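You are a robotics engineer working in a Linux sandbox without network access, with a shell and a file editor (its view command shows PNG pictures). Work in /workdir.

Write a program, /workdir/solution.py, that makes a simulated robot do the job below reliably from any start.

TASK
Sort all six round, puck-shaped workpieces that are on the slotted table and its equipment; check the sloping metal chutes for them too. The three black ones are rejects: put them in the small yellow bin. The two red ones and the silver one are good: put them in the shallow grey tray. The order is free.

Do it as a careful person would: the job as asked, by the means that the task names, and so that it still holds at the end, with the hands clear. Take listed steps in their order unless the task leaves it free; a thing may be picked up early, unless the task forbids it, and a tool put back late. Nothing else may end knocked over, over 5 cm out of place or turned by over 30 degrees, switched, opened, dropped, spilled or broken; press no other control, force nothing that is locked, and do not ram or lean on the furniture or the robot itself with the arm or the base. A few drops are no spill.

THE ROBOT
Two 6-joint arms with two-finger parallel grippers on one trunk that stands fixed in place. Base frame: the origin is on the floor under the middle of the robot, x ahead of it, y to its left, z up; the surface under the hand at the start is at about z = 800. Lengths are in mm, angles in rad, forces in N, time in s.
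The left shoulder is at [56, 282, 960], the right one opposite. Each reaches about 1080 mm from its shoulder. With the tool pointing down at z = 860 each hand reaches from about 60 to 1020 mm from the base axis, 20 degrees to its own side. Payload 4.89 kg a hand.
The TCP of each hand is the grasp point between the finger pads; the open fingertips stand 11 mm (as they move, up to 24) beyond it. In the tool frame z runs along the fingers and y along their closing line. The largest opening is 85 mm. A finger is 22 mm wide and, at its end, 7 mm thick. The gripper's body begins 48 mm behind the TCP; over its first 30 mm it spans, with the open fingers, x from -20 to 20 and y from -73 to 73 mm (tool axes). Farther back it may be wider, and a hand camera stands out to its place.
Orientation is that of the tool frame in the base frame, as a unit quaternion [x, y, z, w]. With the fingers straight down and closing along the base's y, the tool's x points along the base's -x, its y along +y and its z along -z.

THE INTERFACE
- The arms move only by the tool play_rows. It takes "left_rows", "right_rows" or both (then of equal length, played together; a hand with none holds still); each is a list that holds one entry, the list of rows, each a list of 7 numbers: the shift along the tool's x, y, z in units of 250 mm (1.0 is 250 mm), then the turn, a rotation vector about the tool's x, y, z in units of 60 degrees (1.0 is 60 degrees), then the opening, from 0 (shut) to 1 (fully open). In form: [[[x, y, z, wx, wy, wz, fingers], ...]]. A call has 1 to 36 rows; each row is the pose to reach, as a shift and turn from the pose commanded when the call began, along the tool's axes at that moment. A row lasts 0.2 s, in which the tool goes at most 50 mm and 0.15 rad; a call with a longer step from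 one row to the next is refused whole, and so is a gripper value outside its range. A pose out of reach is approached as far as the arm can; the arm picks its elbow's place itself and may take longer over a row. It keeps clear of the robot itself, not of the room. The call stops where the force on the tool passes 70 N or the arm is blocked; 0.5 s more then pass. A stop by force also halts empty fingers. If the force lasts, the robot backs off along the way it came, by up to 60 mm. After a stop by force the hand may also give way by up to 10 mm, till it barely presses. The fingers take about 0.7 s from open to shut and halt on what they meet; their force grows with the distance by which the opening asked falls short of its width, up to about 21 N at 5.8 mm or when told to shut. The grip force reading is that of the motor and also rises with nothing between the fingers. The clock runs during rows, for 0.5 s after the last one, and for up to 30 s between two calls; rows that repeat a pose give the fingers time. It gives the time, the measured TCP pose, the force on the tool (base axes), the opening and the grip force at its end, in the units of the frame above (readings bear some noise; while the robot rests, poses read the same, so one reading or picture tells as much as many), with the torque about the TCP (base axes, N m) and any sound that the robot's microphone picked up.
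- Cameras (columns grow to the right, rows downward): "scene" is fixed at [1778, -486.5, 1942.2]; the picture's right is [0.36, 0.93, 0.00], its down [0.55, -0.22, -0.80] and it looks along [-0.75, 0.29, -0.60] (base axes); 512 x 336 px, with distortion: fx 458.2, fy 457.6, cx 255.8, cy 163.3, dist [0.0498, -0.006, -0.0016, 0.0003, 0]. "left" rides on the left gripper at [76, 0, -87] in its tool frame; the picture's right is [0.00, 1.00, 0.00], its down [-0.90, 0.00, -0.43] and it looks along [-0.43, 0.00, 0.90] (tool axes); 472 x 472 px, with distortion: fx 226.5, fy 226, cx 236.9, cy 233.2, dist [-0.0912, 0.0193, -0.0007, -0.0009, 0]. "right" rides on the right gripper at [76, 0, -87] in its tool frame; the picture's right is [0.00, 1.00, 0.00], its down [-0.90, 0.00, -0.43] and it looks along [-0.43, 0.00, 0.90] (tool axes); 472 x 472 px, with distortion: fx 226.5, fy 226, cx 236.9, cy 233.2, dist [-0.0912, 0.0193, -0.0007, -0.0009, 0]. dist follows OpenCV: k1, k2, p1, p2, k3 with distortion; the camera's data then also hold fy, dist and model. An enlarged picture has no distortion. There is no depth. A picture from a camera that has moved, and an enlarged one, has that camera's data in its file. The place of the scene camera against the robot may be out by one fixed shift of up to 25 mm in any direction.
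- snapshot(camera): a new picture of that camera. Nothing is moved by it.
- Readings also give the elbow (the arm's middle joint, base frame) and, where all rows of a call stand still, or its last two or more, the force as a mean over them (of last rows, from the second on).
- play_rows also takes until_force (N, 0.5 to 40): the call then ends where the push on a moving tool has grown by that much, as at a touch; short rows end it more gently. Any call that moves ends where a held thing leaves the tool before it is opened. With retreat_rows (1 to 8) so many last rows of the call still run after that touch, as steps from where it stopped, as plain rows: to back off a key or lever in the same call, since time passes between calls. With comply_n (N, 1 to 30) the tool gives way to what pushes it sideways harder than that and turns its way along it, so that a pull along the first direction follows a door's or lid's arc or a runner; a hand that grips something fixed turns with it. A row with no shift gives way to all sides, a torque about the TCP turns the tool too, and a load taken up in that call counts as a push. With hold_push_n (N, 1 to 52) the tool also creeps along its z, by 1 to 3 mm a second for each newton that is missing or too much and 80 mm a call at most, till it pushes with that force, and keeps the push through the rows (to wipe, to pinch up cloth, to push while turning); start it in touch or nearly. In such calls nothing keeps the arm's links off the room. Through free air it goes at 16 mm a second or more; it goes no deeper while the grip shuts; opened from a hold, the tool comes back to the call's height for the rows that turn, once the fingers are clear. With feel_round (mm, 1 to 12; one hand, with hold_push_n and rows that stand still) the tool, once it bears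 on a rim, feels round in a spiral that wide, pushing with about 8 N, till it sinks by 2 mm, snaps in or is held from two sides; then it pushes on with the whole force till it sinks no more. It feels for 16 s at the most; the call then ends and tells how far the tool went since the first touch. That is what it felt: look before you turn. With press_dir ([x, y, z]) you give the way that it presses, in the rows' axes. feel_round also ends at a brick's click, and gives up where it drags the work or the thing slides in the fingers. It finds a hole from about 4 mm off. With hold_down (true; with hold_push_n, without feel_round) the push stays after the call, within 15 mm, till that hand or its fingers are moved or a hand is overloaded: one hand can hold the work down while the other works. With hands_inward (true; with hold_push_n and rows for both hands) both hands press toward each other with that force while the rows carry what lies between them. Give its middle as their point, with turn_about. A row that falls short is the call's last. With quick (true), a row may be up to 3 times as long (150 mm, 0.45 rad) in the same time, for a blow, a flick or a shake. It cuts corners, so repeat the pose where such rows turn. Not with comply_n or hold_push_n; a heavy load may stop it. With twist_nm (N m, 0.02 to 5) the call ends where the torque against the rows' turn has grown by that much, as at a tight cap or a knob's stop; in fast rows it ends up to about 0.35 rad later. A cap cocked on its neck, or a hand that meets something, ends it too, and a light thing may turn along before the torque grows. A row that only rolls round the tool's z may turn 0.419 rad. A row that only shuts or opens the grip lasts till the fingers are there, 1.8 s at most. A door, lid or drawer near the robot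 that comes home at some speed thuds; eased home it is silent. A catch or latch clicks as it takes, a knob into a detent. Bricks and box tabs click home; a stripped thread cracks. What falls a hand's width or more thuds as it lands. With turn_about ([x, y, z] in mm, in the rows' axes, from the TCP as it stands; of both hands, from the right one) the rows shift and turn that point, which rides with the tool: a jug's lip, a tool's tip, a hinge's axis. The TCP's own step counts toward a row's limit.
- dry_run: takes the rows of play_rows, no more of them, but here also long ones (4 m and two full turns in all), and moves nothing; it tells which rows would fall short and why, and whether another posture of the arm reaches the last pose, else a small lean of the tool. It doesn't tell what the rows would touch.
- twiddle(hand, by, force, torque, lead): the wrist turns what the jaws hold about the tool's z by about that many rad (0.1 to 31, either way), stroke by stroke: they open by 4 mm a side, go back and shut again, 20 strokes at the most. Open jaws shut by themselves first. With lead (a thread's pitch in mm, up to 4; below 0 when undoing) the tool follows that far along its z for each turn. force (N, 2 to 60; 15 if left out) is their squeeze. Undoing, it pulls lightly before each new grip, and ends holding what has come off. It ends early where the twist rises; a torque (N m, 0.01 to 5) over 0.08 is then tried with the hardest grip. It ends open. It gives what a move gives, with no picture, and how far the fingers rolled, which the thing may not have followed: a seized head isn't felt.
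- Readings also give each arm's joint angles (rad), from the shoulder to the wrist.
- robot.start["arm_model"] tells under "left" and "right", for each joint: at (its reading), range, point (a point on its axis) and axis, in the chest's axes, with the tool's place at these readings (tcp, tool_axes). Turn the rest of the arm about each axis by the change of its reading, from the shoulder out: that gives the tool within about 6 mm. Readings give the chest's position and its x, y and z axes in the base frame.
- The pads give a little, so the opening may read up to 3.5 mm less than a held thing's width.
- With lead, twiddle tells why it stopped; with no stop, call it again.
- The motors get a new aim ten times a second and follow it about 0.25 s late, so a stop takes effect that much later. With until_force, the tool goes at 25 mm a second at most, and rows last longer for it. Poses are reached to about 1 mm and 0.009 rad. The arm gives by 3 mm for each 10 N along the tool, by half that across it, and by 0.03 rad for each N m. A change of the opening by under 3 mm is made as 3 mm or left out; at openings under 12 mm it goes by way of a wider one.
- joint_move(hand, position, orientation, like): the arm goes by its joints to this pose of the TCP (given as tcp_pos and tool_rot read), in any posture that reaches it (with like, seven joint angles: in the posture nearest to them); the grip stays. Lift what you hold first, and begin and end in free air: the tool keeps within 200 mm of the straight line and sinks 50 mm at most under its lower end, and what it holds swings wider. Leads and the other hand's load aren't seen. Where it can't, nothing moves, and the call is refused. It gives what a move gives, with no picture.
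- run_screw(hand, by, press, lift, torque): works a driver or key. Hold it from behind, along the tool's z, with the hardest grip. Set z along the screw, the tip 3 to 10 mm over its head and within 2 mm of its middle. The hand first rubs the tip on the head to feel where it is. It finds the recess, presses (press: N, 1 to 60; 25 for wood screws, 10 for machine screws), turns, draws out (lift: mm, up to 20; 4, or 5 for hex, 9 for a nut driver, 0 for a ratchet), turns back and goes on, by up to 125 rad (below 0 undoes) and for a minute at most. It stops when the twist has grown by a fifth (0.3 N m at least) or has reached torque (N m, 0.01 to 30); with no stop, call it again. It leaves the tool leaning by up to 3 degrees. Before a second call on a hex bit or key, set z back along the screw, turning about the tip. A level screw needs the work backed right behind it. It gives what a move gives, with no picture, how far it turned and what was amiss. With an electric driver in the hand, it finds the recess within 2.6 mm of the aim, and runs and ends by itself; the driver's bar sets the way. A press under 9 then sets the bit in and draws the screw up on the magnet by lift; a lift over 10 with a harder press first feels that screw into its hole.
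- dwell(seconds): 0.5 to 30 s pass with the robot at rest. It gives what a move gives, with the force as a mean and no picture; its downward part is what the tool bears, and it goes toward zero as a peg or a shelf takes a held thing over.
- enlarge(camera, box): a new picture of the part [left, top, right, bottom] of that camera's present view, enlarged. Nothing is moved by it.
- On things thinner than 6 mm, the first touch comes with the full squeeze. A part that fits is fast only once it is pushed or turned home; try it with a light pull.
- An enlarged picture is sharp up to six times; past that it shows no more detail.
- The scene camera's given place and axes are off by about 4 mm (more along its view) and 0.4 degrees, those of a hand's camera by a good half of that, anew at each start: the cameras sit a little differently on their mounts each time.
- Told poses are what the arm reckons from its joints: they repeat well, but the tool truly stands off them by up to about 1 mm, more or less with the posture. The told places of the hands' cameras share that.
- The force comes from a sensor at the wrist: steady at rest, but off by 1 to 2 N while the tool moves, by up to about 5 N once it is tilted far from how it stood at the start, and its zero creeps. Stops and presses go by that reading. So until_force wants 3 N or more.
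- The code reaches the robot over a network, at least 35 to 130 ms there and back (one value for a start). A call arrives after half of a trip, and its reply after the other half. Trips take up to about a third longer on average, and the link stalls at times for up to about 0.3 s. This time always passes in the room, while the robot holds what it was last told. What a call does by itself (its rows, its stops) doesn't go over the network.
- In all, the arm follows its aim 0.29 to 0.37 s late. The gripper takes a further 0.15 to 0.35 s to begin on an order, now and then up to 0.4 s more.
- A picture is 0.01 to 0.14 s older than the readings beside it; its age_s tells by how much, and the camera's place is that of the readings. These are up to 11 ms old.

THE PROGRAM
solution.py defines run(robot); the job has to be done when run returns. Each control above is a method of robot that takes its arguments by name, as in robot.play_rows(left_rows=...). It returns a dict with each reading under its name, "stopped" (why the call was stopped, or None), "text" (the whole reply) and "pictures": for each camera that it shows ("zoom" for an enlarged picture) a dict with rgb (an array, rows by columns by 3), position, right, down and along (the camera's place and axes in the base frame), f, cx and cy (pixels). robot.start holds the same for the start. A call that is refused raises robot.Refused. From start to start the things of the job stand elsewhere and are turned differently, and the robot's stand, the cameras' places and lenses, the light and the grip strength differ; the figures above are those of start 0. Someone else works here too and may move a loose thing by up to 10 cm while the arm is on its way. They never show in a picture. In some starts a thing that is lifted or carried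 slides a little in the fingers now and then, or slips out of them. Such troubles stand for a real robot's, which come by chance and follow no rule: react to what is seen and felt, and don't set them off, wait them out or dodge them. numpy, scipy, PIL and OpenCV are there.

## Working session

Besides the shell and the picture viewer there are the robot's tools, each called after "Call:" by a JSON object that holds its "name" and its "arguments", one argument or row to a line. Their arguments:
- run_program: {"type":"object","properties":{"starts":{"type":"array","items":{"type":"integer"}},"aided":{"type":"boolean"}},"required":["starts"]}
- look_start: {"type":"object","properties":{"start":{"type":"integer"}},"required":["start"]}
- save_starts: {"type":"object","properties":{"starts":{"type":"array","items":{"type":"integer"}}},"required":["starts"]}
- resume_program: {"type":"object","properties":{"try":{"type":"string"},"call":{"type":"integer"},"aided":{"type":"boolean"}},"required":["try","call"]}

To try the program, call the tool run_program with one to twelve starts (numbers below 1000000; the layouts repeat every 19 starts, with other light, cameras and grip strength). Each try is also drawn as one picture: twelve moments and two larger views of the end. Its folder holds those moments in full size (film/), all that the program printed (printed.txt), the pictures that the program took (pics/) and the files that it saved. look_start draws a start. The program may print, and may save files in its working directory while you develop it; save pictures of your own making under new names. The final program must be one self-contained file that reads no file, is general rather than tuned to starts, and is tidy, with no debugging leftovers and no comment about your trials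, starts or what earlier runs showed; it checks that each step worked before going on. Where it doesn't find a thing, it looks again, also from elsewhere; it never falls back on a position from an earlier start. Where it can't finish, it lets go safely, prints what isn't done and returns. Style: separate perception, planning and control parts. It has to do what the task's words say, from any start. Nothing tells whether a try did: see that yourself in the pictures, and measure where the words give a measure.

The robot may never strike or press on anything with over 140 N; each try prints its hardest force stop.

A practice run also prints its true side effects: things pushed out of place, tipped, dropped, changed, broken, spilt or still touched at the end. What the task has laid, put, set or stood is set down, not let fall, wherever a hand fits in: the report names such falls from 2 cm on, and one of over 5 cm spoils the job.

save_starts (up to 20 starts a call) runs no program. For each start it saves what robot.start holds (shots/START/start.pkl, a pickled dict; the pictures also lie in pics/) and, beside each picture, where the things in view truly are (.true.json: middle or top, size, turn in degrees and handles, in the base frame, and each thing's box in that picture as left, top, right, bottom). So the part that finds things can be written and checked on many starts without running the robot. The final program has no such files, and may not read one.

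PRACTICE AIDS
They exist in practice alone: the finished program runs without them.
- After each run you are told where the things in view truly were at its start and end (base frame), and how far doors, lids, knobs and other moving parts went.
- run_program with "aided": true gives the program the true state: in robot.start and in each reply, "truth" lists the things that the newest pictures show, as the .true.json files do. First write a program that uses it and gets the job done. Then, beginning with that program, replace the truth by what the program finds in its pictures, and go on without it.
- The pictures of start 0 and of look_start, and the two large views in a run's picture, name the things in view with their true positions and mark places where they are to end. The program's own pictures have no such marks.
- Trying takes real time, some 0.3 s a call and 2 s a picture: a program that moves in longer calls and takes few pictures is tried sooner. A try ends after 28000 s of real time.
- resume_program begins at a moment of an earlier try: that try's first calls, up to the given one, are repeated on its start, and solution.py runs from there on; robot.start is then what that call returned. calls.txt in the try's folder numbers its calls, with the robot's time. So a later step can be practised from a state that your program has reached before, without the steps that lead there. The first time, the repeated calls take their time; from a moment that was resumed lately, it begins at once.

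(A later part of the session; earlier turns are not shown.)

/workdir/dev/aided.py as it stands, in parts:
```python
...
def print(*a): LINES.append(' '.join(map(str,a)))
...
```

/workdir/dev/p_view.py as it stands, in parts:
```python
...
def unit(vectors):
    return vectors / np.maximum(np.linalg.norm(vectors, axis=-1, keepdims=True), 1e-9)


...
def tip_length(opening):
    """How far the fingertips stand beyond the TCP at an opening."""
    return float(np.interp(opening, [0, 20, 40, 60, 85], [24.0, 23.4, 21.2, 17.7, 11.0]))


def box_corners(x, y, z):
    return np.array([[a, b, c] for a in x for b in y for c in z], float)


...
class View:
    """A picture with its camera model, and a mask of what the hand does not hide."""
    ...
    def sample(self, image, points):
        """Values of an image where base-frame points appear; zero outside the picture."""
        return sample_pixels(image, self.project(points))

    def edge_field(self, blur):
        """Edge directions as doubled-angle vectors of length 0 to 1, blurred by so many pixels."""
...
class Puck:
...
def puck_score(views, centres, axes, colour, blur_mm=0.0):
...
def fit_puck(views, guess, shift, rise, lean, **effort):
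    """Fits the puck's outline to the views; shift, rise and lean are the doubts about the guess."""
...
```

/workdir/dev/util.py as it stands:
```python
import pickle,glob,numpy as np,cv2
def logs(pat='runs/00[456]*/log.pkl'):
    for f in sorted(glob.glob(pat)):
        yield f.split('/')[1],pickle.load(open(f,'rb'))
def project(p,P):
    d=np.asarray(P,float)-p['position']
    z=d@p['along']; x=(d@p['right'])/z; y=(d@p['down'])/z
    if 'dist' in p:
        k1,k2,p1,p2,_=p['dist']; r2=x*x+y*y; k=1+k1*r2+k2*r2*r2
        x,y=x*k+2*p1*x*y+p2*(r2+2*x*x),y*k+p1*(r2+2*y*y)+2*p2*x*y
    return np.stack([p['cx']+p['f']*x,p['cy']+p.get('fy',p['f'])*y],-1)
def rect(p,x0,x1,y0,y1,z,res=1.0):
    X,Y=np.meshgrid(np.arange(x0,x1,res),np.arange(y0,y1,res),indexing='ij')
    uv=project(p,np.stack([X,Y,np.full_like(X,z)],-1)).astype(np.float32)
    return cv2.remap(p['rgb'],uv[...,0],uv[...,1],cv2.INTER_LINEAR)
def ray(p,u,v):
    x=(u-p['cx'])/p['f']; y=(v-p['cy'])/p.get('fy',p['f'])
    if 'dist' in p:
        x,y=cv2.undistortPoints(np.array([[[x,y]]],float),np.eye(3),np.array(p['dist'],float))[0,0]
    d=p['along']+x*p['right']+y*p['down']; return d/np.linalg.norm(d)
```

View /workdir/dev/v1.png

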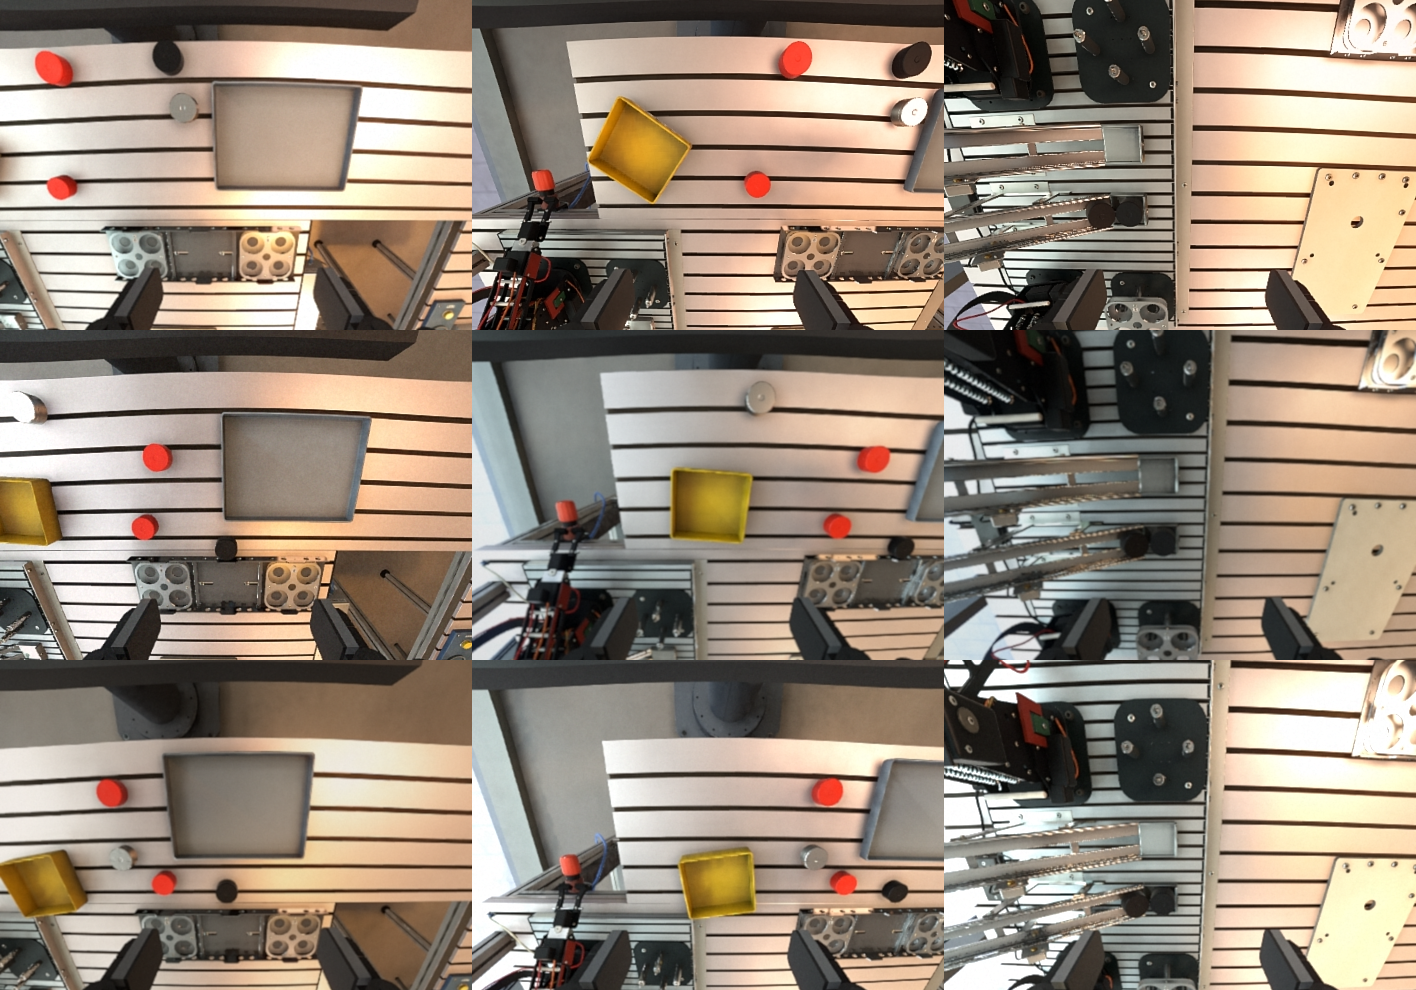

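```bash
cd /workdir; cat > dev/p_hand.py <<'E'
from p_view import *
def hand_parts(position, rotation, opening, holding):
    """Boxes round the parts of the hand that its own camera sees."""
    tip, gap = tip_length(opening), opening / 2
    boxes = [box_corners([-22, 22], [-75, 75], [-70, -44])]
    for side in (1, -1):
        boxes.append(box_corners([-13, 13], [side * (gap - 2), side * (gap + 14)], [tip - 42, tip + 2]))
        boxes.append(box_corners([-20, 20], [side * max(gap - 14, 0), side * (gap + 30)], [-50, tip - 38]))
    if holding:
        boxes.append(box_corners([-23, 23], [-21, 21], [0, tip + 15]))
    return [position + box @ rotation.T for box in boxes]
def V(e,off=np.zeros(3)):
    pic=dict(e['pic']); pic['position']=np.array(pic['position'])-e['R']@off
    return View(pic,hand_parts(e['p'],e['R'],e['w'],30<e['w']<44))
E
cat > dev/s2.py <<'E'
from util import *
from p_hand import *
name,log=next(logs())
ims=[]
for t in ('survey','close','closez','dest','above','placed'):
    e=[e for e in log if e['tag']==t][1]
    v=V(e); im=np.zeros((472,472,3),np.uint8); x=v.rgb.copy(); 
    b=cv2.Canny((v.clear*255).astype(np.uint8),50,100)>0; x[b]=(0,255,0)
    im[:x.shape[0],:x.shape[1]]=x; ims.append(im)
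cv2.imwrite('dev/v1.png',np.vstack([np.hstack(ims[:3]),np.hstack(ims[3:])])[...,::-1])
print(log[0]['truth'][:3])
E
python3 dev/s2.py
```

```text
[{'name': 'black workpiece', 'centre': [229.0, 204.0, 811.0], 'size': [40.0, 40.0, 22.0], 'yaw': -54.0, 'tilt': 0, 'foot_top_z': [800.0, 822.0]}, {'name': 'yellow reject tray', 'centre': [361.0, -191.0, 820.0], 'size': [120.0, 110.0, 40.0], 'yaw': -126.0, 'tilt': 0, 'foot_top_z': [800.0, 840.0]}, {'name': 'black workpiece', 'centre': [822.0, -230.0, 843.0], 'size': [40.0, 40.0, 22.0], 'yaw': -90.0, 'tilt': 0, 'foot_top_z': [832.0, 854.0]}]
```

View /workdir/dev/v1.png

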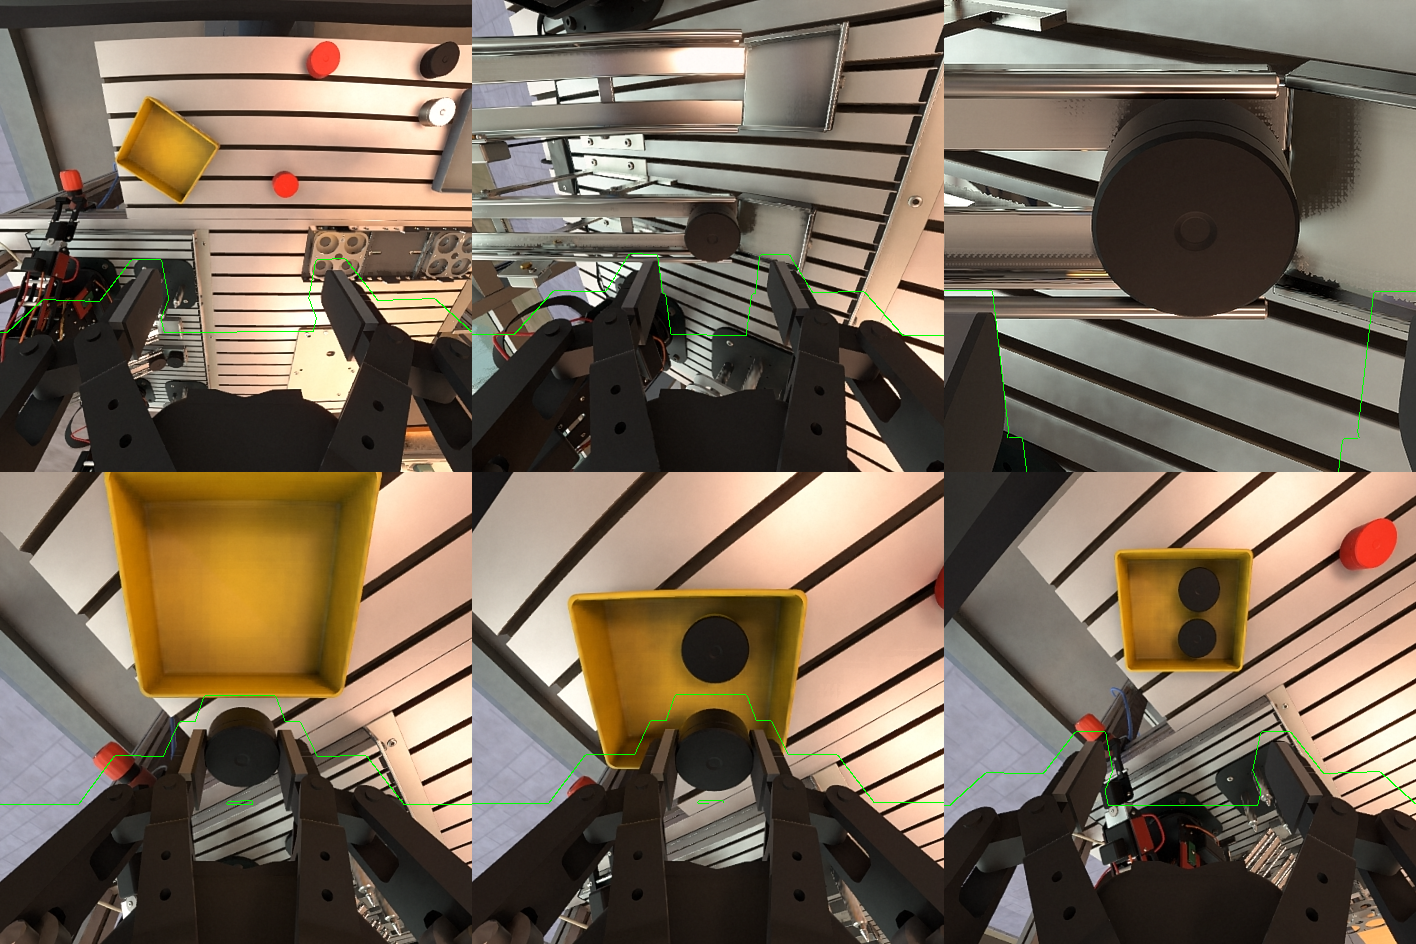

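```bash
cd /workdir; cat > dev/p_cand.py <<'E'
from p_hand import *
def disc_points(centre, axis, radii, count=24):
    first = unit(np.cross(axis, [0.6, 0.48, 0.64]))
    angles = np.linspace(0, 2 * np.pi, count, endpoint=False)[:, None]
    ring = np.cos(angles) * first + np.sin(angles) * np.cross(axis, first)
    return centre + np.asarray(radii, float)[:, None, None] * ring

def features(view, puck):
    face = disc_points(puck.top, puck.axis, [9, 11, 13, 15])
    rgb = np.median(view.sample(view.rgb, face).reshape(-1, 3), 0)
    clutter = np.linalg.norm(view.sample(view.edge_field(0), face), axis=-1).mean()
    around = disc_points(puck.centre - UP * 11, UP, [36, 44, 52, 60, 70])
    seen = view.sample(view.clear, around) > 0.99
    ring = view.sample(view.rgb, around).max(-1)[seen]
    local = np.percentile(ring, 80) if ring.size else 255
    white = np.percentile(view.rgb.max(-1)[view.clear > 0], 75)
    return dict(rgb=rgb, red=(rgb[0] - rgb[1:].max()) / (rgb.sum() + 30), clutter=clutter, local=rgb.max() / local, white=rgb.max() / white,
      seen=view.sample(view.clear, face).mean())

def candidates(view, region, step=5.0, keep=25):
    xs, ys = np.arange(*region[0], step), np.arange(*region[1], step)
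    grid = np.stack([*np.meshgrid(xs, ys, indexing="ij"), np.full((len(xs), len(ys)), TABLE_Z + 20)], -1)
    seen = view.sample(view.clear, grid) > 0.99
    scores = np.zeros(seen.shape)
    centres = grid[seen]
    scores[seen] = np.concatenate([puck_score([view], part, np.broadcast_to(UP, part.shape), "red", 0.5 * step) for part in np.array_split(centres, len(centres) // 2000 + 1)])
    peaks = (scores == ndimage.maximum_filter(scores, 5)) & seen
    order = np.argsort(-scores[peaks])[:keep]
    return [Puck("red", c, UP, s) for c, s in zip(grid[peaks][order], scores[peaks][order])]
E
cat > dev/t6.py <<'E'
from util import *
from p_cand import *
import time
rows=[]
for name,log in logs():
    for i in (0,3,6):
        e=log[i]; v=V(e); t0=time.time()
        c=candidates(v,((e['p'][0]-250,e['p'][0]+200),(e['p'][1]-420,e['p'][1]+420)))
        t1=time.time()
        f=[fit_puck([v],g,2.5,12,1e-3,rounds=9,count=60) for g in c]
        t2=time.time()
        tr=[t for t in e['truth'] if 'workpiece' in t['name']]
        used=set(); out=[]
        for t in tr:
            px=v.project(np.array(t['centre']))
            if v.sample(v.clear,np.array([[t['centre']]]))[0,0]<0.99: continue
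            d=[np.linalg.norm(v.project(q.centre)-px) for q in f]; k=int(np.argmin(d))
            if d[k]<6:
                used.add(k); ft=features(v,f[k]); out.append(f"{t['name'][:3]}{t['tilt']} r{k} {c[k].score:.2f}/{f[k].score:.2f} c{ft['clutter']:.2f} dz{f[k].centre[2]-t['centre'][2]:.0f}")
            else: out.append(f"{t['name'][:3]}{t['tilt']} MISS {px.round()}")
        fl=sorted([(f[k].score,features(v,f[k])['clutter']) for k in range(len(f)) if k not in used],reverse=True)[:4]
        print(name[4:],i,f"{t1-t0:.1f} {t2-t1:.1f}",' | '.join(out),' F:',' '.join(f"{a:.2f}/{b:.2f}" for a,b in fl))
E
python3 dev/t6.py
```

```text
start0 0 0.9 0.8 bla0 r2 0.33/0.72 c0.06 dz-23 | red0 r0 0.39/0.77 c0.03 dz-13 | red0 r1 0.33/0.73 c0.06 dz-20 | sil0 r12 0.21/0.44 c0.02 dz9  F: 0.63/0.29 0.55/0.41 0.43/0.38 0.43/0.36
start0 3 0.7 0.8 bla0 MISS [432.  64.] | red0 r0 0.40/0.76 c0.03 dz0 | red0 r1 0.38/0.72 c0.03 dz-7 | sil0 r8 0.22/0.51 c0.01 dz5  F: 0.82/0.03 0.57/0.42 0.43/0.36 0.39/0.37
start0 6 0.8 0.8 bla0 r4 0.21/0.39 c0.03 dz-24 | bla30 r16 0.18/0.34 c0.05 dz-50  F: 0.43/0.30 0.43/0.30 0.38/0.25 0.38/0.22
start1 0 1.2 0.8 bla0 r4 0.31/0.75 c0.03 dz-32 | red0 r1 0.35/0.75 c0.08 dz-30 | red0 r2 0.33/0.76 c0.05 dz-27  F: 0.66/0.32 0.55/0.41 0.53/0.32 0.50/0.33
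start1 3 0.8 1.0 bla0 r2 0.27/0.69 c0.07 dz-10 | red0 r0 0.39/0.72 c0.07 dz-11 | red0 r1 0.36/0.75 c0.02 dz-5 | sil0 r3 0.26/0.40 c0.13 dz57  F: 0.48/0.39 0.47/0.49 0.47/0.48 0.42/0.37
start1 6 0.9 0.8 bla0 r1 0.26/0.42 c0.03 dz-43 | bla30 r12 0.19/0.38 c0.05 dz-51  F: 0.42/0.21 0.41/0.28 0.39/0.30 0.38/0.19
start3 0 0.6 0.8 bla0 r4 0.27/0.76 c0.03 dz-7 | red0 r0 0.37/0.75 c0.06 dz-4 | red0 r2 0.35/0.62 c0.04 dz-9 | sil0 MISS [ 44. 159.]  F: 0.61/0.34 0.50/0.33 0.44/0.35 0.39/0.02
start3 3 0.6 0.9 bla0 r2 0.27/0.73 c0.04 dz-29 | red0 r1 0.31/0.72 c0.05 dz-16 | red0 r0 0.34/0.64 c0.06 dz-17 | sil0 r12 0.20/0.36 c0.14 dz58  F: 0.46/0.34 0.43/0.34 0.36/0.20 0.34/0.09
start3 6 0.6 1.0 bla0 r2 0.23/0.42 c0.07 dz13 | bla30 r13 0.20/0.35 c0.10 dz-30  F: 0.40/0.26 0.39/0.07 0.36/0.41 0.36/0.18
start4 0 1.3 0.9 bla0 r4 0.31/0.64 c0.05 dz-24 | red0 r0 0.34/0.79 c0.04 dz-12 | red0 r1 0.34/0.72 c0.05 dz-17 | sil0 r7 0.25/0.57 c0.03 dz-9  F: 0.58/0.32 0.57/0.28 0.48/0.26 0.45/0.29
start4 3 0.9 0.8 bla0 r2 0.32/0.66 c0.03 dz-11 | red0 r0 0.39/0.78 c0.06 dz-4 | red0 r1 0.35/0.70 c0.05 dz-9 | sil0 r8 0.22/0.49 c0.22 dz-5  F: 0.44/0.40 0.40/0.42 0.39/0.41 0.38/0.33
start4 6 1.0 0.9 bla0 r0 0.29/0.50 c0.02 dz5 | bla30 r19 0.17/0.36 c0.14 dz16  F: 0.42/0.27 0.38/0.28 0.38/0.29 0.37/0.19
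start11 0 0.7 1.0 bla0 r9 0.23/0.49 c0.05 dz-21 | red0 r2 0.31/0.73 c0.02 dz-13 | red0 r0 0.37/0.70 c0.03 dz-18 | sil0 MISS [28. 77.]  F: 0.59/0.30 0.53/0.30 0.51/0.39 0.47/0.33
start11 3 0.7 0.9 bla0 r10 0.23/0.44 c0.06 dz-35 | red0 r1 0.35/0.73 c0.07 dz-17 | red0 r0 0.40/0.69 c0.08 dz-22 | sil0 r7 0.24/0.43 c0.17 dz-24  F: 0.47/0.24 0.46/0.37 0.45/0.58 0.40/0.35
start11 6 0.7 1.0 bla0 r0 0.26/0.44 c0.02 dz-15 | bla30 MISS [186. 214.]  F: 0.42/0.15 0.41/0.29 0.40/0.27 0.39/0.13
start12 0 0.8 0.9 bla0 r3 0.29/0.73 c0.05 dz-26 | red0 r0 0.40/0.74 c0.05 dz-14 | sil0 r12 0.20/0.38 c0.10 dz-3  F: 0.61/0.33 0.58/0.38 0.45/0.34 0.43/0.37
start12 3 0.7 0.9 bla0 r1 0.35/0.72 c0.04 dz-25 | red0 r2 0.34/0.72 c0.07 dz-20 | red0 r0 0.38/0.74 c0.03 dz-25 | sil0 r4 0.26/0.55 c0.16 dz-13  F: 0.53/0.31 0.39/0.30 0.39/0.35 0.38/0.30
start12 6 0.6 0.9 bla0 r0 0.25/0.43 c0.03 dz-8 | bla30 r5 0.22/0.39 c0.06 dz-23  F: 0.42/0.30 0.40/0.22 0.38/0.29 0.37/0.10
start13 0 0.6 0.6 bla0 r2 0.32/0.71 c0.03 dz-14 | red0 r3 0.30/0.75 c0.04 dz-6 | red0 r0 0.38/0.74 c0.04 dz-5 | sil0 r13 0.22/0.34 c0.23 dz66  F: 0.60/0.38 0.50/0.43 0.48/0.36 0.45/0.36
start13 3 0.5 0.8 bla0 r1 0.31/0.72 c0.07 dz-25 | red0 r2 0.30/0.71 c0.04 dz-11 | red0 r0 0.39/0.72 c0.04 dz-10 | sil0 r6 0.24/0.39 c0.07 dz46  F: 0.49/0.35 0.43/0.23 0.43/0.34 0.43/0.34
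start13 6 0.4 0.6 bla0 r0 0.27/0.49 c0.04 dz2 | bla30 r12 0.20/0.44 c0.13 dz14  F: 0.41/0.30 0.37/0.23 0.37/0.24 0.36/0.17
start17 0 0.6 0.8 bla0 r3 0.27/0.60 c0.07 dz-35 | red0 r0 0.39/0.73 c0.05 dz-20 | red0 r1 0.35/0.71 c0.08 dz-29 | sil0 r8 0.22/0.43 c0.04 dz-8  F: 0.59/0.26 0.50/0.27 0.48/0.23 0.37/0.03
start17 3 0.6 0.8 bla0 r2 0.29/0.60 c0.03 dz-19 | red0 r1 0.30/0.70 c0.04 dz-5 | red0 r0 0.34/0.71 c0.04 dz-9 | sil0 MISS [224. 230.]  F: 0.45/0.37 0.42/0.38 0.39/0.22 0.37/0.21
start17 6 0.6 0.9 bla0 r21 0.17/0.38 c0.06 dz25 | bla30 r18 0.17/0.29 c0.16 dz6  F: 0.40/0.38 0.38/0.00 0.36/0.00 0.36/0.08
start21 0 0.7 0.8 bla0 r3 0.30/0.74 c0.04 dz-33 | red0 r1 0.36/0.75 c0.04 dz-16 | red0 r2 0.36/0.72 c0.04 dz-20 | sil0 r18 0.20/0.45 c0.03 dz-15  F: 0.63/0.24 0.55/0.28 0.49/0.38 0.48/0.28
start21 3 0.7 0.9 bla0 r2 0.29/0.68 c0.03 dz-19 | red0 r0 0.30/0.73 c0.03 dz-9 | red0 r1 0.29/0.71 c0.04 dz-13 | sil0 r10 0.20/0.39 c0.00 dz-7  F: 0.50/0.39 0.45/0.35 0.44/0.57 0.43/0.36
start21 6 0.6 1.0 bla0 r0 0.30/0.47 c0.02 dz-2 | bla30 r9 0.21/0.37 c0.05 dz-57  F: 0.43/0.18 0.41/0.30 0.41/0.30 0.38/0.18
start5 0 0.6 0.7 bla0 r3 0.33/0.68 c0.04 dz-30 | red0 r1 0.41/0.71 c0.06 dz-10 | red0 r0 0.44/0.83 c0.04 dz-9 | sil0 r7 0.27/0.50 c0.13 dz45  F: 0.62/0.35 0.55/0.37 0.53/0.44 0.51/0.32
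start5 3 0.6 0.8 bla0 r2 0.31/0.64 c0.03 dz-27 | red0 r1 0.34/0.72 c0.07 dz-15 | red0 r0 0.39/0.79 c0.03 dz-10 | sil0 r4 0.28/0.40 c0.21 dz36  F: 0.50/0.42 0.48/0.23 0.43/0.36 0.43/0.57
start5 6 0.5 0.8 bla0 r1 0.28/0.44 c0.02 dz-7 | bla30 r5 0.22/0.44 c0.05 dz-62  F: 0.43/0.33 0.42/0.31 0.40/0.25 0.38/0.17
start7 0 0.7 1.0 bla0 r3 0.33/0.73 c0.04 dz-28 | red0 r0 0.41/0.77 c0.04 dz-14 | red0 r1 0.37/0.70 c0.07 dz-24 | sil0 r13 0.21/0.31 c0.17 dz19  F: 0.59/0.33 0.52/0.34 0.42/0.15 0.36/0.03
start7 3 0.7 0.9 bla0 r2 0.31/0.74 c0.07 dz-28 | red0 r0 0.40/0.76 c0.06 dz-10 | red0 r1 0.35/0.67 c0.06 dz-18 | sil0 r3 0.27/0.46 c0.05 dz8  F: 0.41/0.35 0.39/0.16 0.37/0.34 0.36/0.02
start7 6 0.7 1.0 bla0 r3 0.21/0.36 c0.07 dz14 | bla30 r11 0.20/0.37 c0.09 dz-26  F: 0.42/0.11 0.41/0.27 0.38/0.04 0.36/0.26
```

```bash
cd /workdir; sed -i 's/for i in (0,3,6):/for i in (1,2,4,5,7):/; s/dz{f/z{f/' dev/t6.py; python3 dev/t6.py | cut -c1-190
```

```text
start0 1 0.5 1.0 bla0 r2 0.30/0.77 c0.10 z-14 | red0 r0 0.33/0.81 c0.06 z-4 | red0 r3 0.27/0.78 c0.05 z-8 | sil0 r1 0.30/0.56 c0.04 z4  F: 0.54/0.41 0.44/0.46 0.44/0.44 0.32/0.12
start0 2 0.7 0.9   F: 0.53/0.45 0.33/0.03 0.29/0.39 0.29/0.03
start0 4 0.4 1.0   F: 0.34/0.35 0.31/0.11 0.30/0.05 0.30/0.07
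start0 5 0.6 1.0 bla0 MISS [396. 118.] | red0 MISS [185. 129.] | red0 r0 0.35/0.77 c0.05 z-1 | sil0 MISS [387. 212.]  F: 0.80/0.07 0.79/0.07 0.61/0.01 0.47/0.36
start0 7 0.4 0.9 bla0 r2 0.19/0.44 c0.04 z-14 | bla30 r12 0.16/0.39 c0.09 z-45  F: 0.39/0.13 0.37/0.24 0.36/0.23 0.36/0.20
start1 1 0.6 1.3 bla0 r1 0.30/0.77 c0.06 z-19 | red0 r3 0.28/0.77 c0.06 z-16 | red0 r2 0.29/0.80 c0.04 z-12  F: 0.60/0.46 0.44/0.45 0.38/0.18 0.36/0.17
start1 2 0.5 0.9   F: 0.52/0.48 0.41/0.46 0.34/0.12 0.33/0.30
start1 4 0.4 0.8 sil0 r0 0.32/0.54 c0.08 z29  F: 0.35/0.26 0.35/0.05 0.34/0.31 0.33/0.15
start1 5 0.4 0.9 bla0 r3 0.27/0.73 c0.10 z-4 | red0 r1 0.34/0.73 c0.12 z-1 | red0 r0 0.37/0.79 c0.03 z0 | sil0 r2 0.31/0.55 c0.06 z25  F: 0.51/0.40 0.43/0.44 0.33/0.48 0.32/0.22
start1 7 0.4 0.8 bla0 r2 0.20/0.44 c0.02 z-7 | bla30 r9 0.16/0.43 c0.05 z-51  F: 0.40/0.13 0.38/0.24 0.38/0.24 0.32/0.24
start3 1 0.3 0.7 bla0 r2 0.28/0.74 c0.06 z-3 | red0 MISS [256. 214.] | red0 r1 0.31/0.67 c0.04 z1 | sil0 MISS [ 93. 294.]  F: 0.78/0.07 0.53/0.00 0.32/0.48 0.31/0.12
start3 2 0.3 0.7 bla0 r0 0.21/0.51 c0.06 z-3  F: 0.32/0.03 0.31/0.12 0.31/0.08 0.29/0.03
start3 4 0.3 0.7   F: 0.31/0.15 0.30/0.42 0.29/0.44 0.28/0.03
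start3 5 0.3 0.8 bla0 r3 0.26/0.73 c0.10 z-19 | red0 r2 0.31/0.78 c0.09 z-8 | red0 r0 0.34/0.70 c0.06 z-9 | sil0 r1 0.33/0.52 c0.11 z21  F: 0.31/0.10 0.30/0.05 0.29/0.10 0.28/0.19
start3 7 0.3 0.7 bla0 r7 0.16/0.38 c0.03 z19 | bla30 r12 0.15/0.28 c0.06 z-27  F: 0.40/0.17 0.36/0.16 0.35/0.08 0.32/0.26
start4 1 0.3 0.9 bla0 r1 0.27/0.66 c0.11 z-13 | red0 r4 0.25/0.82 c0.06 z-6 | red0 r0 0.29/0.74 c0.06 z-8 | sil0 r3 0.26/0.62 c0.04 z-4  F: 0.52/0.40 0.41/0.37 0.31/0.06 0.29/0.04
start4 2 0.3 0.7   F: 0.51/0.43 0.42/0.40 0.27/0.03 0.27/0.10
start4 4 0.3 0.7   F: 0.36/0.43 0.35/0.33 0.33/0.12 0.31/0.37
start4 5 0.3 0.7 bla0 r2 0.30/0.70 c0.07 z-6 | red0 r1 0.30/0.81 c0.09 z0 | red0 r0 0.32/0.73 c0.04 z-5 | sil0 r3 0.28/0.54 c0.32 z-4  F: 0.43/0.47 0.34/0.33 0.32/0.08 0.31/0.30
start4 7 0.4 0.9 bla0 r0 0.22/0.47 c0.02 z7 | bla30 r11 0.15/0.38 c0.04 z-69  F: 0.36/0.20 0.36/0.23 0.35/0.25 0.35/0.20
start11 1 0.4 0.8 bla0 r4 0.20/0.59 c0.12 z-12 | red0 r1 0.30/0.76 c0.08 z-5 | red0 r0 0.34/0.76 c0.06 z-7 | sil0 r3 0.21/0.50 c0.02 z-4  F: 0.56/0.38 0.43/0.36 0.30/0.04 0.29/0.09
start11 2 0.3 0.7 bla0 r2 0.20/0.60 c0.14 z-10  F: 0.45/0.37 0.31/0.04 0.29/0.17 0.29/0.36
start11 4 0.3 0.7   F: 0.35/0.09 0.34/0.28 0.33/0.05 0.32/0.01
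start11 5 0.3 0.7 bla0 r3 0.23/0.53 c0.05 z-27 | red0 r1 0.32/0.77 c0.09 z-9 | red0 r0 0.38/0.76 c0.04 z-10 | sil0 r2 0.31/0.53 c0.15 z3  F: 0.44/0.32 0.44/0.47 0.42/0.45 0.34/0.34
start11 7 0.3 0.6 bla0 MISS [248. 244.] | bla30 MISS [206. 247.]  F: 0.47/0.02 0.43/0.03 0.40/0.28 0.36/0.26
start12 1 0.3 0.6 bla0 r3 0.25/0.75 c0.09 z-16 | red0 r0 0.35/0.79 c0.08 z-3 | sil0 MISS [174. 233.]  F: 0.55/0.40 0.52/0.12 0.45/0.44 0.43/0.44
start12 2 0.3 0.8   F: 0.56/0.45 0.43/0.46 0.31/0.08 0.28/0.07
start12 4 0.3 0.7 red0 r0 0.33/0.78 c0.04 z-13  F: 0.34/0.38 0.32/0.04 0.32/0.37 0.30/0.34
start12 5 0.3 0.7 bla0 r0 0.34/0.75 c0.08 z-19 | red0 r1 0.32/0.76 c0.11 z-11 | sil0 r2 0.31/0.61 c0.26 z-11  F: 0.52/0.42 0.43/0.40 0.41/0.43 0.36/0.44
start12 7 0.3 0.9 bla0 r1 0.20/0.43 c0.06 z-20 | bla30 r2 0.20/0.46 c0.07 z-62  F: 0.40/0.24 0.40/0.25 0.39/0.07 0.35/0.14
start13 1 0.4 1.1 bla0 r2 0.29/0.73 c0.10 z-5 | red0 r3 0.28/0.80 c0.06 z1 | red0 r0 0.34/0.79 c0.06 z-1 | sil0 r4 0.28/0.52 c0.08 z3  F: 0.53/0.43 0.41/0.41 0.34/0.09 0.33/0.09
start13 2 0.4 0.8   F: 0.43/0.35 0.41/0.45 0.33/0.10 0.33/0.12
start13 4 0.3 0.8   F: 0.33/0.33 0.31/0.27 0.29/0.12 0.29/0.34
start13 5 0.3 0.6 bla0 r3 0.26/0.70 c0.11 z-15 | red0 r1 0.31/0.76 c0.08 z-2 | red0 r0 0.35/0.78 c0.08 z-3 | sil0 r2 0.28/0.53 c0.01 z1  F: 0.42/0.46 0.39/0.43 0.39/0.14 0.30/0.21
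start13 7 0.3 0.8 bla0 r3 0.20/0.45 c0.04 z9 | bla30 r16 0.14/0.39 c0.09 z17  F: 0.36/0.23 0.36/0.14 0.34/0.15 0.34/0.23
start17 1 0.3 0.9 bla0 r2 0.27/0.65 c0.06 z-22 | red0 r0 0.32/0.77 c0.06 z-6 | red0 r1 0.30/0.76 c0.05 z-12 | sil0 r3 0.24/0.52 c0.02 z-3  F: 0.32/0.03 0.32/0.03 0.29/0.20 0.29/0.03
start17 2 0.4 0.6   F: 0.32/0.05 0.32/0.03 0.29/0.03 0.28/0.03
start17 4 0.3 0.6 sil0 MISS [409. 418.]  F: 0.39/0.07 0.30/0.26 0.29/0.04 0.28/0.37
start17 5 0.3 0.7 bla0 r1 0.25/0.60 c0.05 z-11 | red0 MISS [256. 322.] | red0 r0 0.28/0.75 c0.07 z-2 | sil0 MISS [ 23. 418.]  F: 0.77/0.08 0.39/0.07 0.33/0.12 0.27/0.14
start17 7 0.3 0.6 bla0 r7 0.15/0.39 c0.01 z-1 | bla30 MISS [259. 290.]  F: 0.34/0.16 0.32/0.30 0.32/0.09 0.32/0.20
start21 1 0.2 0.6 bla0 r3 0.27/0.74 c0.08 z-18 | red0 r1 0.34/0.78 c0.06 z-5 | red0 r0 0.36/0.76 c0.06 z-7 | sil0 r4 0.22/0.55 c0.03 z-7  F: 0.56/0.42 0.45/0.36 0.35/0.47 0.35/0.06
start21 2 0.3 0.6   F: 0.50/0.46 0.41/0.44 0.32/0.03 0.29/0.04
start21 4 0.3 0.7   F: 0.34/0.30 0.33/0.20 0.32/0.25 0.32/0.40
start21 5 0.3 0.6 bla0 r0 0.30/0.74 c0.08 z-11 | red0 r3 0.25/0.77 c0.05 z-3 | red0 r1 0.27/0.77 c0.06 z-3 | sil0 r2 0.26/0.62 c0.00 z8  F: 0.48/0.40 0.39/0.47 0.32/0.09 0.32/0.16
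start21 7 0.3 0.6 bla0 r1 0.23/0.50 c0.02 z-9 | bla30 r7 0.17/0.43 c0.04 z-54  F: 0.42/0.15 0.40/0.24 0.37/0.26 0.33/0.20
start5 1 0.2 0.6 bla0 r4 0.29/0.72 c0.02 z-17 | red0 r1 0.38/0.76 c0.07 z-3 | red0 r0 0.39/0.82 c0.03 z-4 | sil0 r2 0.32/0.59 c0.07 z26  F: 0.59/0.45 0.45/0.42 0.37/0.45 0.37/0.17
start5 2 0.3 0.6   F: 0.48/0.40 0.40/0.47 0.38/0.25 0.34/0.13
start5 4 0.2 0.6   F: 0.37/0.04 0.34/0.28 0.33/0.45 0.32/0.03
start5 5 0.3 0.6 bla0 r2 0.29/0.70 c0.06 z-16 | red0 r1 0.31/0.74 c0.10 z-7 | red0 r0 0.32/0.83 c0.03 z-5 | sil0 r3 0.27/0.51 c0.16 z-9  F: 0.46/0.40 0.45/0.23 0.41/0.45 0.34/0.14
start5 7 0.3 0.6 bla0 r0 0.25/0.46 c0.03 z5 | bla30 r14 0.15/0.45 c0.04 z-64  F: 0.40/0.14 0.38/0.27 0.38/0.24 0.33/0.17
start7 1 0.2 0.5 bla0 r2 0.30/0.74 c0.08 z-16 | red0 r0 0.37/0.82 c0.06 z-4 | red0 r1 0.33/0.76 c0.05 z-9 | sil0 r3 0.27/0.43 c0.14 z26  F: 0.35/0.55 0.33/0.50 0.33/0.12 0.31/0.24
start7 2 0.3 0.6 bla0 r0 0.30/0.71 c0.08 z-16  F: 0.31/0.05 0.29/0.03 0.28/0.06 0.26/0.19
start7 4 0.3 0.7   F: 0.31/0.19 0.30/0.01 0.30/0.20 0.30/0.26
start7 5 0.3 0.7 bla0 r3 0.27/0.71 c0.07 z-19 | red0 r0 0.35/0.80 c0.11 z-1 | red0 r1 0.33/0.76 c0.10 z-6 | sil0 r2 0.28/0.45 c0.11 z33  F: 0.35/0.39 0.32/0.12 0.32/0.22 0.30/0.08
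start7 7 0.3 0.6 bla0 r4 0.17/0.37 c0.03 z0 | bla30 r18 0.14/0.31 c0.07 z-21  F: 0.37/0.20 0.36/0.19 0.32/0.19 0.32/0.05
```

```bash
cd /workdir; cat > dev/s3.py <<'E'
from util import *
# is there auto exposure? brightness of the gripper's body over the plain pictures of a run
for name,log in list(logs())[:5]:
    for side in ('left','right'):
        es=[e for e in log if not e['zoom'] and e['side']==side]
        print(name,side,'body',np.percentile([np.median(e['pic']['rgb'][440:470,210:260]) for e in es],[0,50,100]),'mean',np.percentile([e['pic']['rgb'].mean() for e in es],[0,50,100]).round(),'p75',np.percentile([np.percentile(e['pic']['rgb'][:260].max(-1),75) for e in es],[0,50,100]))
E
python3 dev/s3.py
cat > dev/s4.py <<'E'
from util import *
ims=[]
for name,log in logs():
    row=[]
    for tags in (('surveyz',),('hoverz',),('closez',),('placed',)):
        got=None
        for e in log:
            if e['tag'] in tags:
                for t in e['truth']:
                    if 'silver work' in t['name']:
                        u,v=project(e['pic'],t['centre']); H,W=e['pic']['rgb'].shape[:2]
                        h=35*e['pic']['f']/((np.array(t['centre'])-e['pic']['position'])@e['pic']['along'])
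                        if h<u<W-h and h<v<H-h: got=cv2.resize(e['pic']['rgb'][int(v-h):int(v+h),int(u-h):int(u+h)],(120,120),interpolation=cv2.INTER_AREA)
        row.append(got if got is not None else np.zeros((120,120,3),np.uint8))
    ims.append(np.vstack(row))
cv2.imwrite('dev/v1.png',np.hstack(ims)[...,::-1])
E
python3 dev/s4.py
```

```text
004_start0 left body [17. 22. 26.] mean [ 83. 106. 129.] p75 [134. 197. 252.]
004_start0 right body [17.  23.5 39. ] mean [ 68. 103. 123.] p75 [111.  217.5 254. ]
005_start1 left body [21. 26. 32.] mean [ 99. 112. 131.] p75 [190. 207. 255.]
005_start1 right body [16. 22. 49.] mean [ 80.  92. 117.] p75 [136. 196. 229.]
005_start3 left body [16. 22. 26.] mean [ 89. 105. 115.] p75 [158. 200. 254.]
005_start3 right body [ 9. 16. 28.] mean [ 81.  92. 106.] p75 [143.  176.5 217. ]
005_start4 left body [14. 20. 27.] mean [ 68.  94. 108.] p75 [116. 176. 224.]
005_start4 right body [21.  30.5 64. ] mean [ 96. 114. 133.] p75 [189. 221. 254.]
006_start11 left body [17. 20. 26.] mean [ 82.  96. 114.] p75 [142. 205. 241.]
006_start11 right body [ 9. 15. 27.] mean [ 81.  99. 131.] p75 [146. 191. 249.]
```

View /workdir/dev/v1.png

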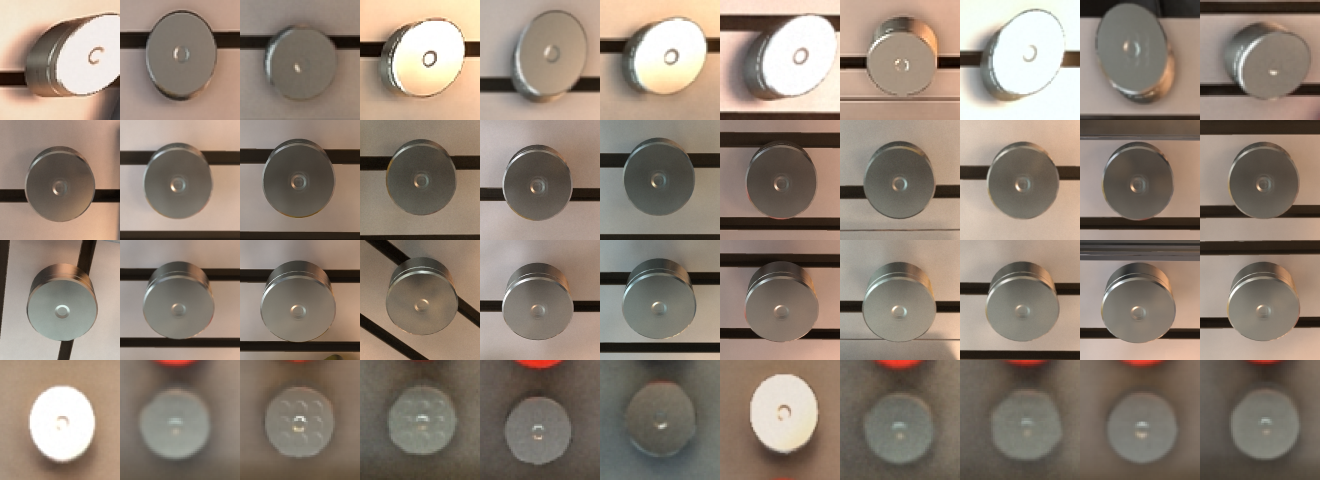

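```bash
cd /workdir; cat > dev/t7.py <<'E'
from util import *
from p_cand import *
for name,log in logs():
    W={e['side']:np.median(e['pic']['rgb'][40:230].max(-1)) for e in (log[0],log[3])}
    D={'black':[],'silver':[],'red':[]}
    for e in log:
        v=V(e)
        for t in e['truth']:
            if 'workpiece' not in t['name'] or t['tilt']>5: continue
            col=t['name'].split()[0]; p=Puck(col,np.array(t['centre']),UP)
            if np.linalg.norm(p.centre-e['p'])<45: continue
            face=disc_points(p.top,UP,[8,10,12])
            if v.sample(v.clear,disc_points(p.top,UP,[20])).min()<0.99: continue
            ang=np.degrees(np.arccos(unit(v.eye-p.top)[2]))
            b=np.median(v.sample(v.rgb,face).max(-1))
            g=np.percentile(v.sample(v.rgb,disc_points(p.top,UP,[1,2,3,4,5,6,7])).max(-1),97)
            D[col].append((b/W[e['side']],ang,g/W[e['side']],e['zoom'],b))
    B,S,R=[np.array(D[k]) for k in ('black','silver','red')]
    print(name[4:],W,'black',np.percentile(B[:,0],[0,50,100]).round(2),'glint max',B[:,2].max().round(2),'silver min',S[:,0].min().round(2),'>18deg',S[S[:,1]>18,0].min().round(2),'glint zoom min',S[S[:,3]>0,2].min().round(2),'red',np.percentile(R[:,4],[0,50,100]))
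E
python3 dev/t7.py
```

```text
start0 {'left': np.float64(214.0), 'right': np.float64(196.0)} black [0.13 0.18 0.43] glint max 0.44 silver min 0.41 >18deg 0.7 glint zoom min 0.66 red [206.80761719 246.46289062 254.8671875 ]
start1 {'left': np.float64(208.0), 'right': np.float64(161.0)} black [0.13 0.19 0.35] glint max 0.37 silver min 0.47 >18deg 0.61 glint zoom min 0.8 red [201.51855469 236.12304688 255.        ]
start3 {'left': np.float64(176.0), 'right': np.float64(133.0)} black [0.12 0.2  0.3 ] glint max 0.48 silver min 0.43 >18deg 0.72 glint zoom min 0.78 red [201.640625   245.33789062 255.        ]
start4 {'left': np.float64(173.0), 'right': np.float64(200.0)} black [0.12 0.19 0.33] glint max 0.37 silver min 0.45 >18deg 0.76 glint zoom min 0.96 red [201.9453125  243.93408203 254.99951172]
start11 {'left': np.float64(199.0), 'right': np.float64(169.0)} black [0.11 0.18 0.3 ] glint max 0.31 silver min 0.41 >18deg 0.58 glint zoom min 0.7 red [181.71582031 224.31494141 254.46191406]
start12 {'left': np.float64(198.0), 'right': np.float64(136.0)} black [0.14 0.21 0.31] glint max 0.33 silver min 0.38 >18deg 0.57 glint zoom min 0.72 red [190.34667969 214.08056641 249.97851562]
start13 {'left': np.float64(162.0), 'right': np.float64(169.0)} black [0.12 0.18 0.29] glint max 0.33 silver min 0.49 >18deg 0.76 glint zoom min 1.02 red [179.18115234 224.28955078 247.68652344]
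start17 {'left': np.float64(176.0), 'right': np.float64(172.0)} black [0.15 0.21 0.33] glint max 0.35 silver min 0.44 >18deg 0.69 glint zoom min 1.03 red [207.67333984 253.50976562 254.95800781]
start21 {'left': np.float64(190.0), 'right': np.float64(187.0)} black [0.16 0.21 0.35] glint max 0.38 silver min 0.5 >18deg 0.7 glint zoom min 0.97 red [218.02197266 237.53320312 254.96972656]
start5 {'left': np.float64(182.0), 'right': np.float64(169.0)} black [0.13 0.18 0.28] glint max 0.31 silver min 0.47 >18deg 0.66 glint zoom min 0.71 red [218.68164062 249.60449219 255.        ]
start7 {'left': np.float64(152.0), 'right': np.float64(164.0)} black [0.19 0.24 0.35] glint max 0.38 silver min 0.56 >18deg 0.74 glint zoom min 1.2 red [195.01708984 241.22363281 255.        ]
```

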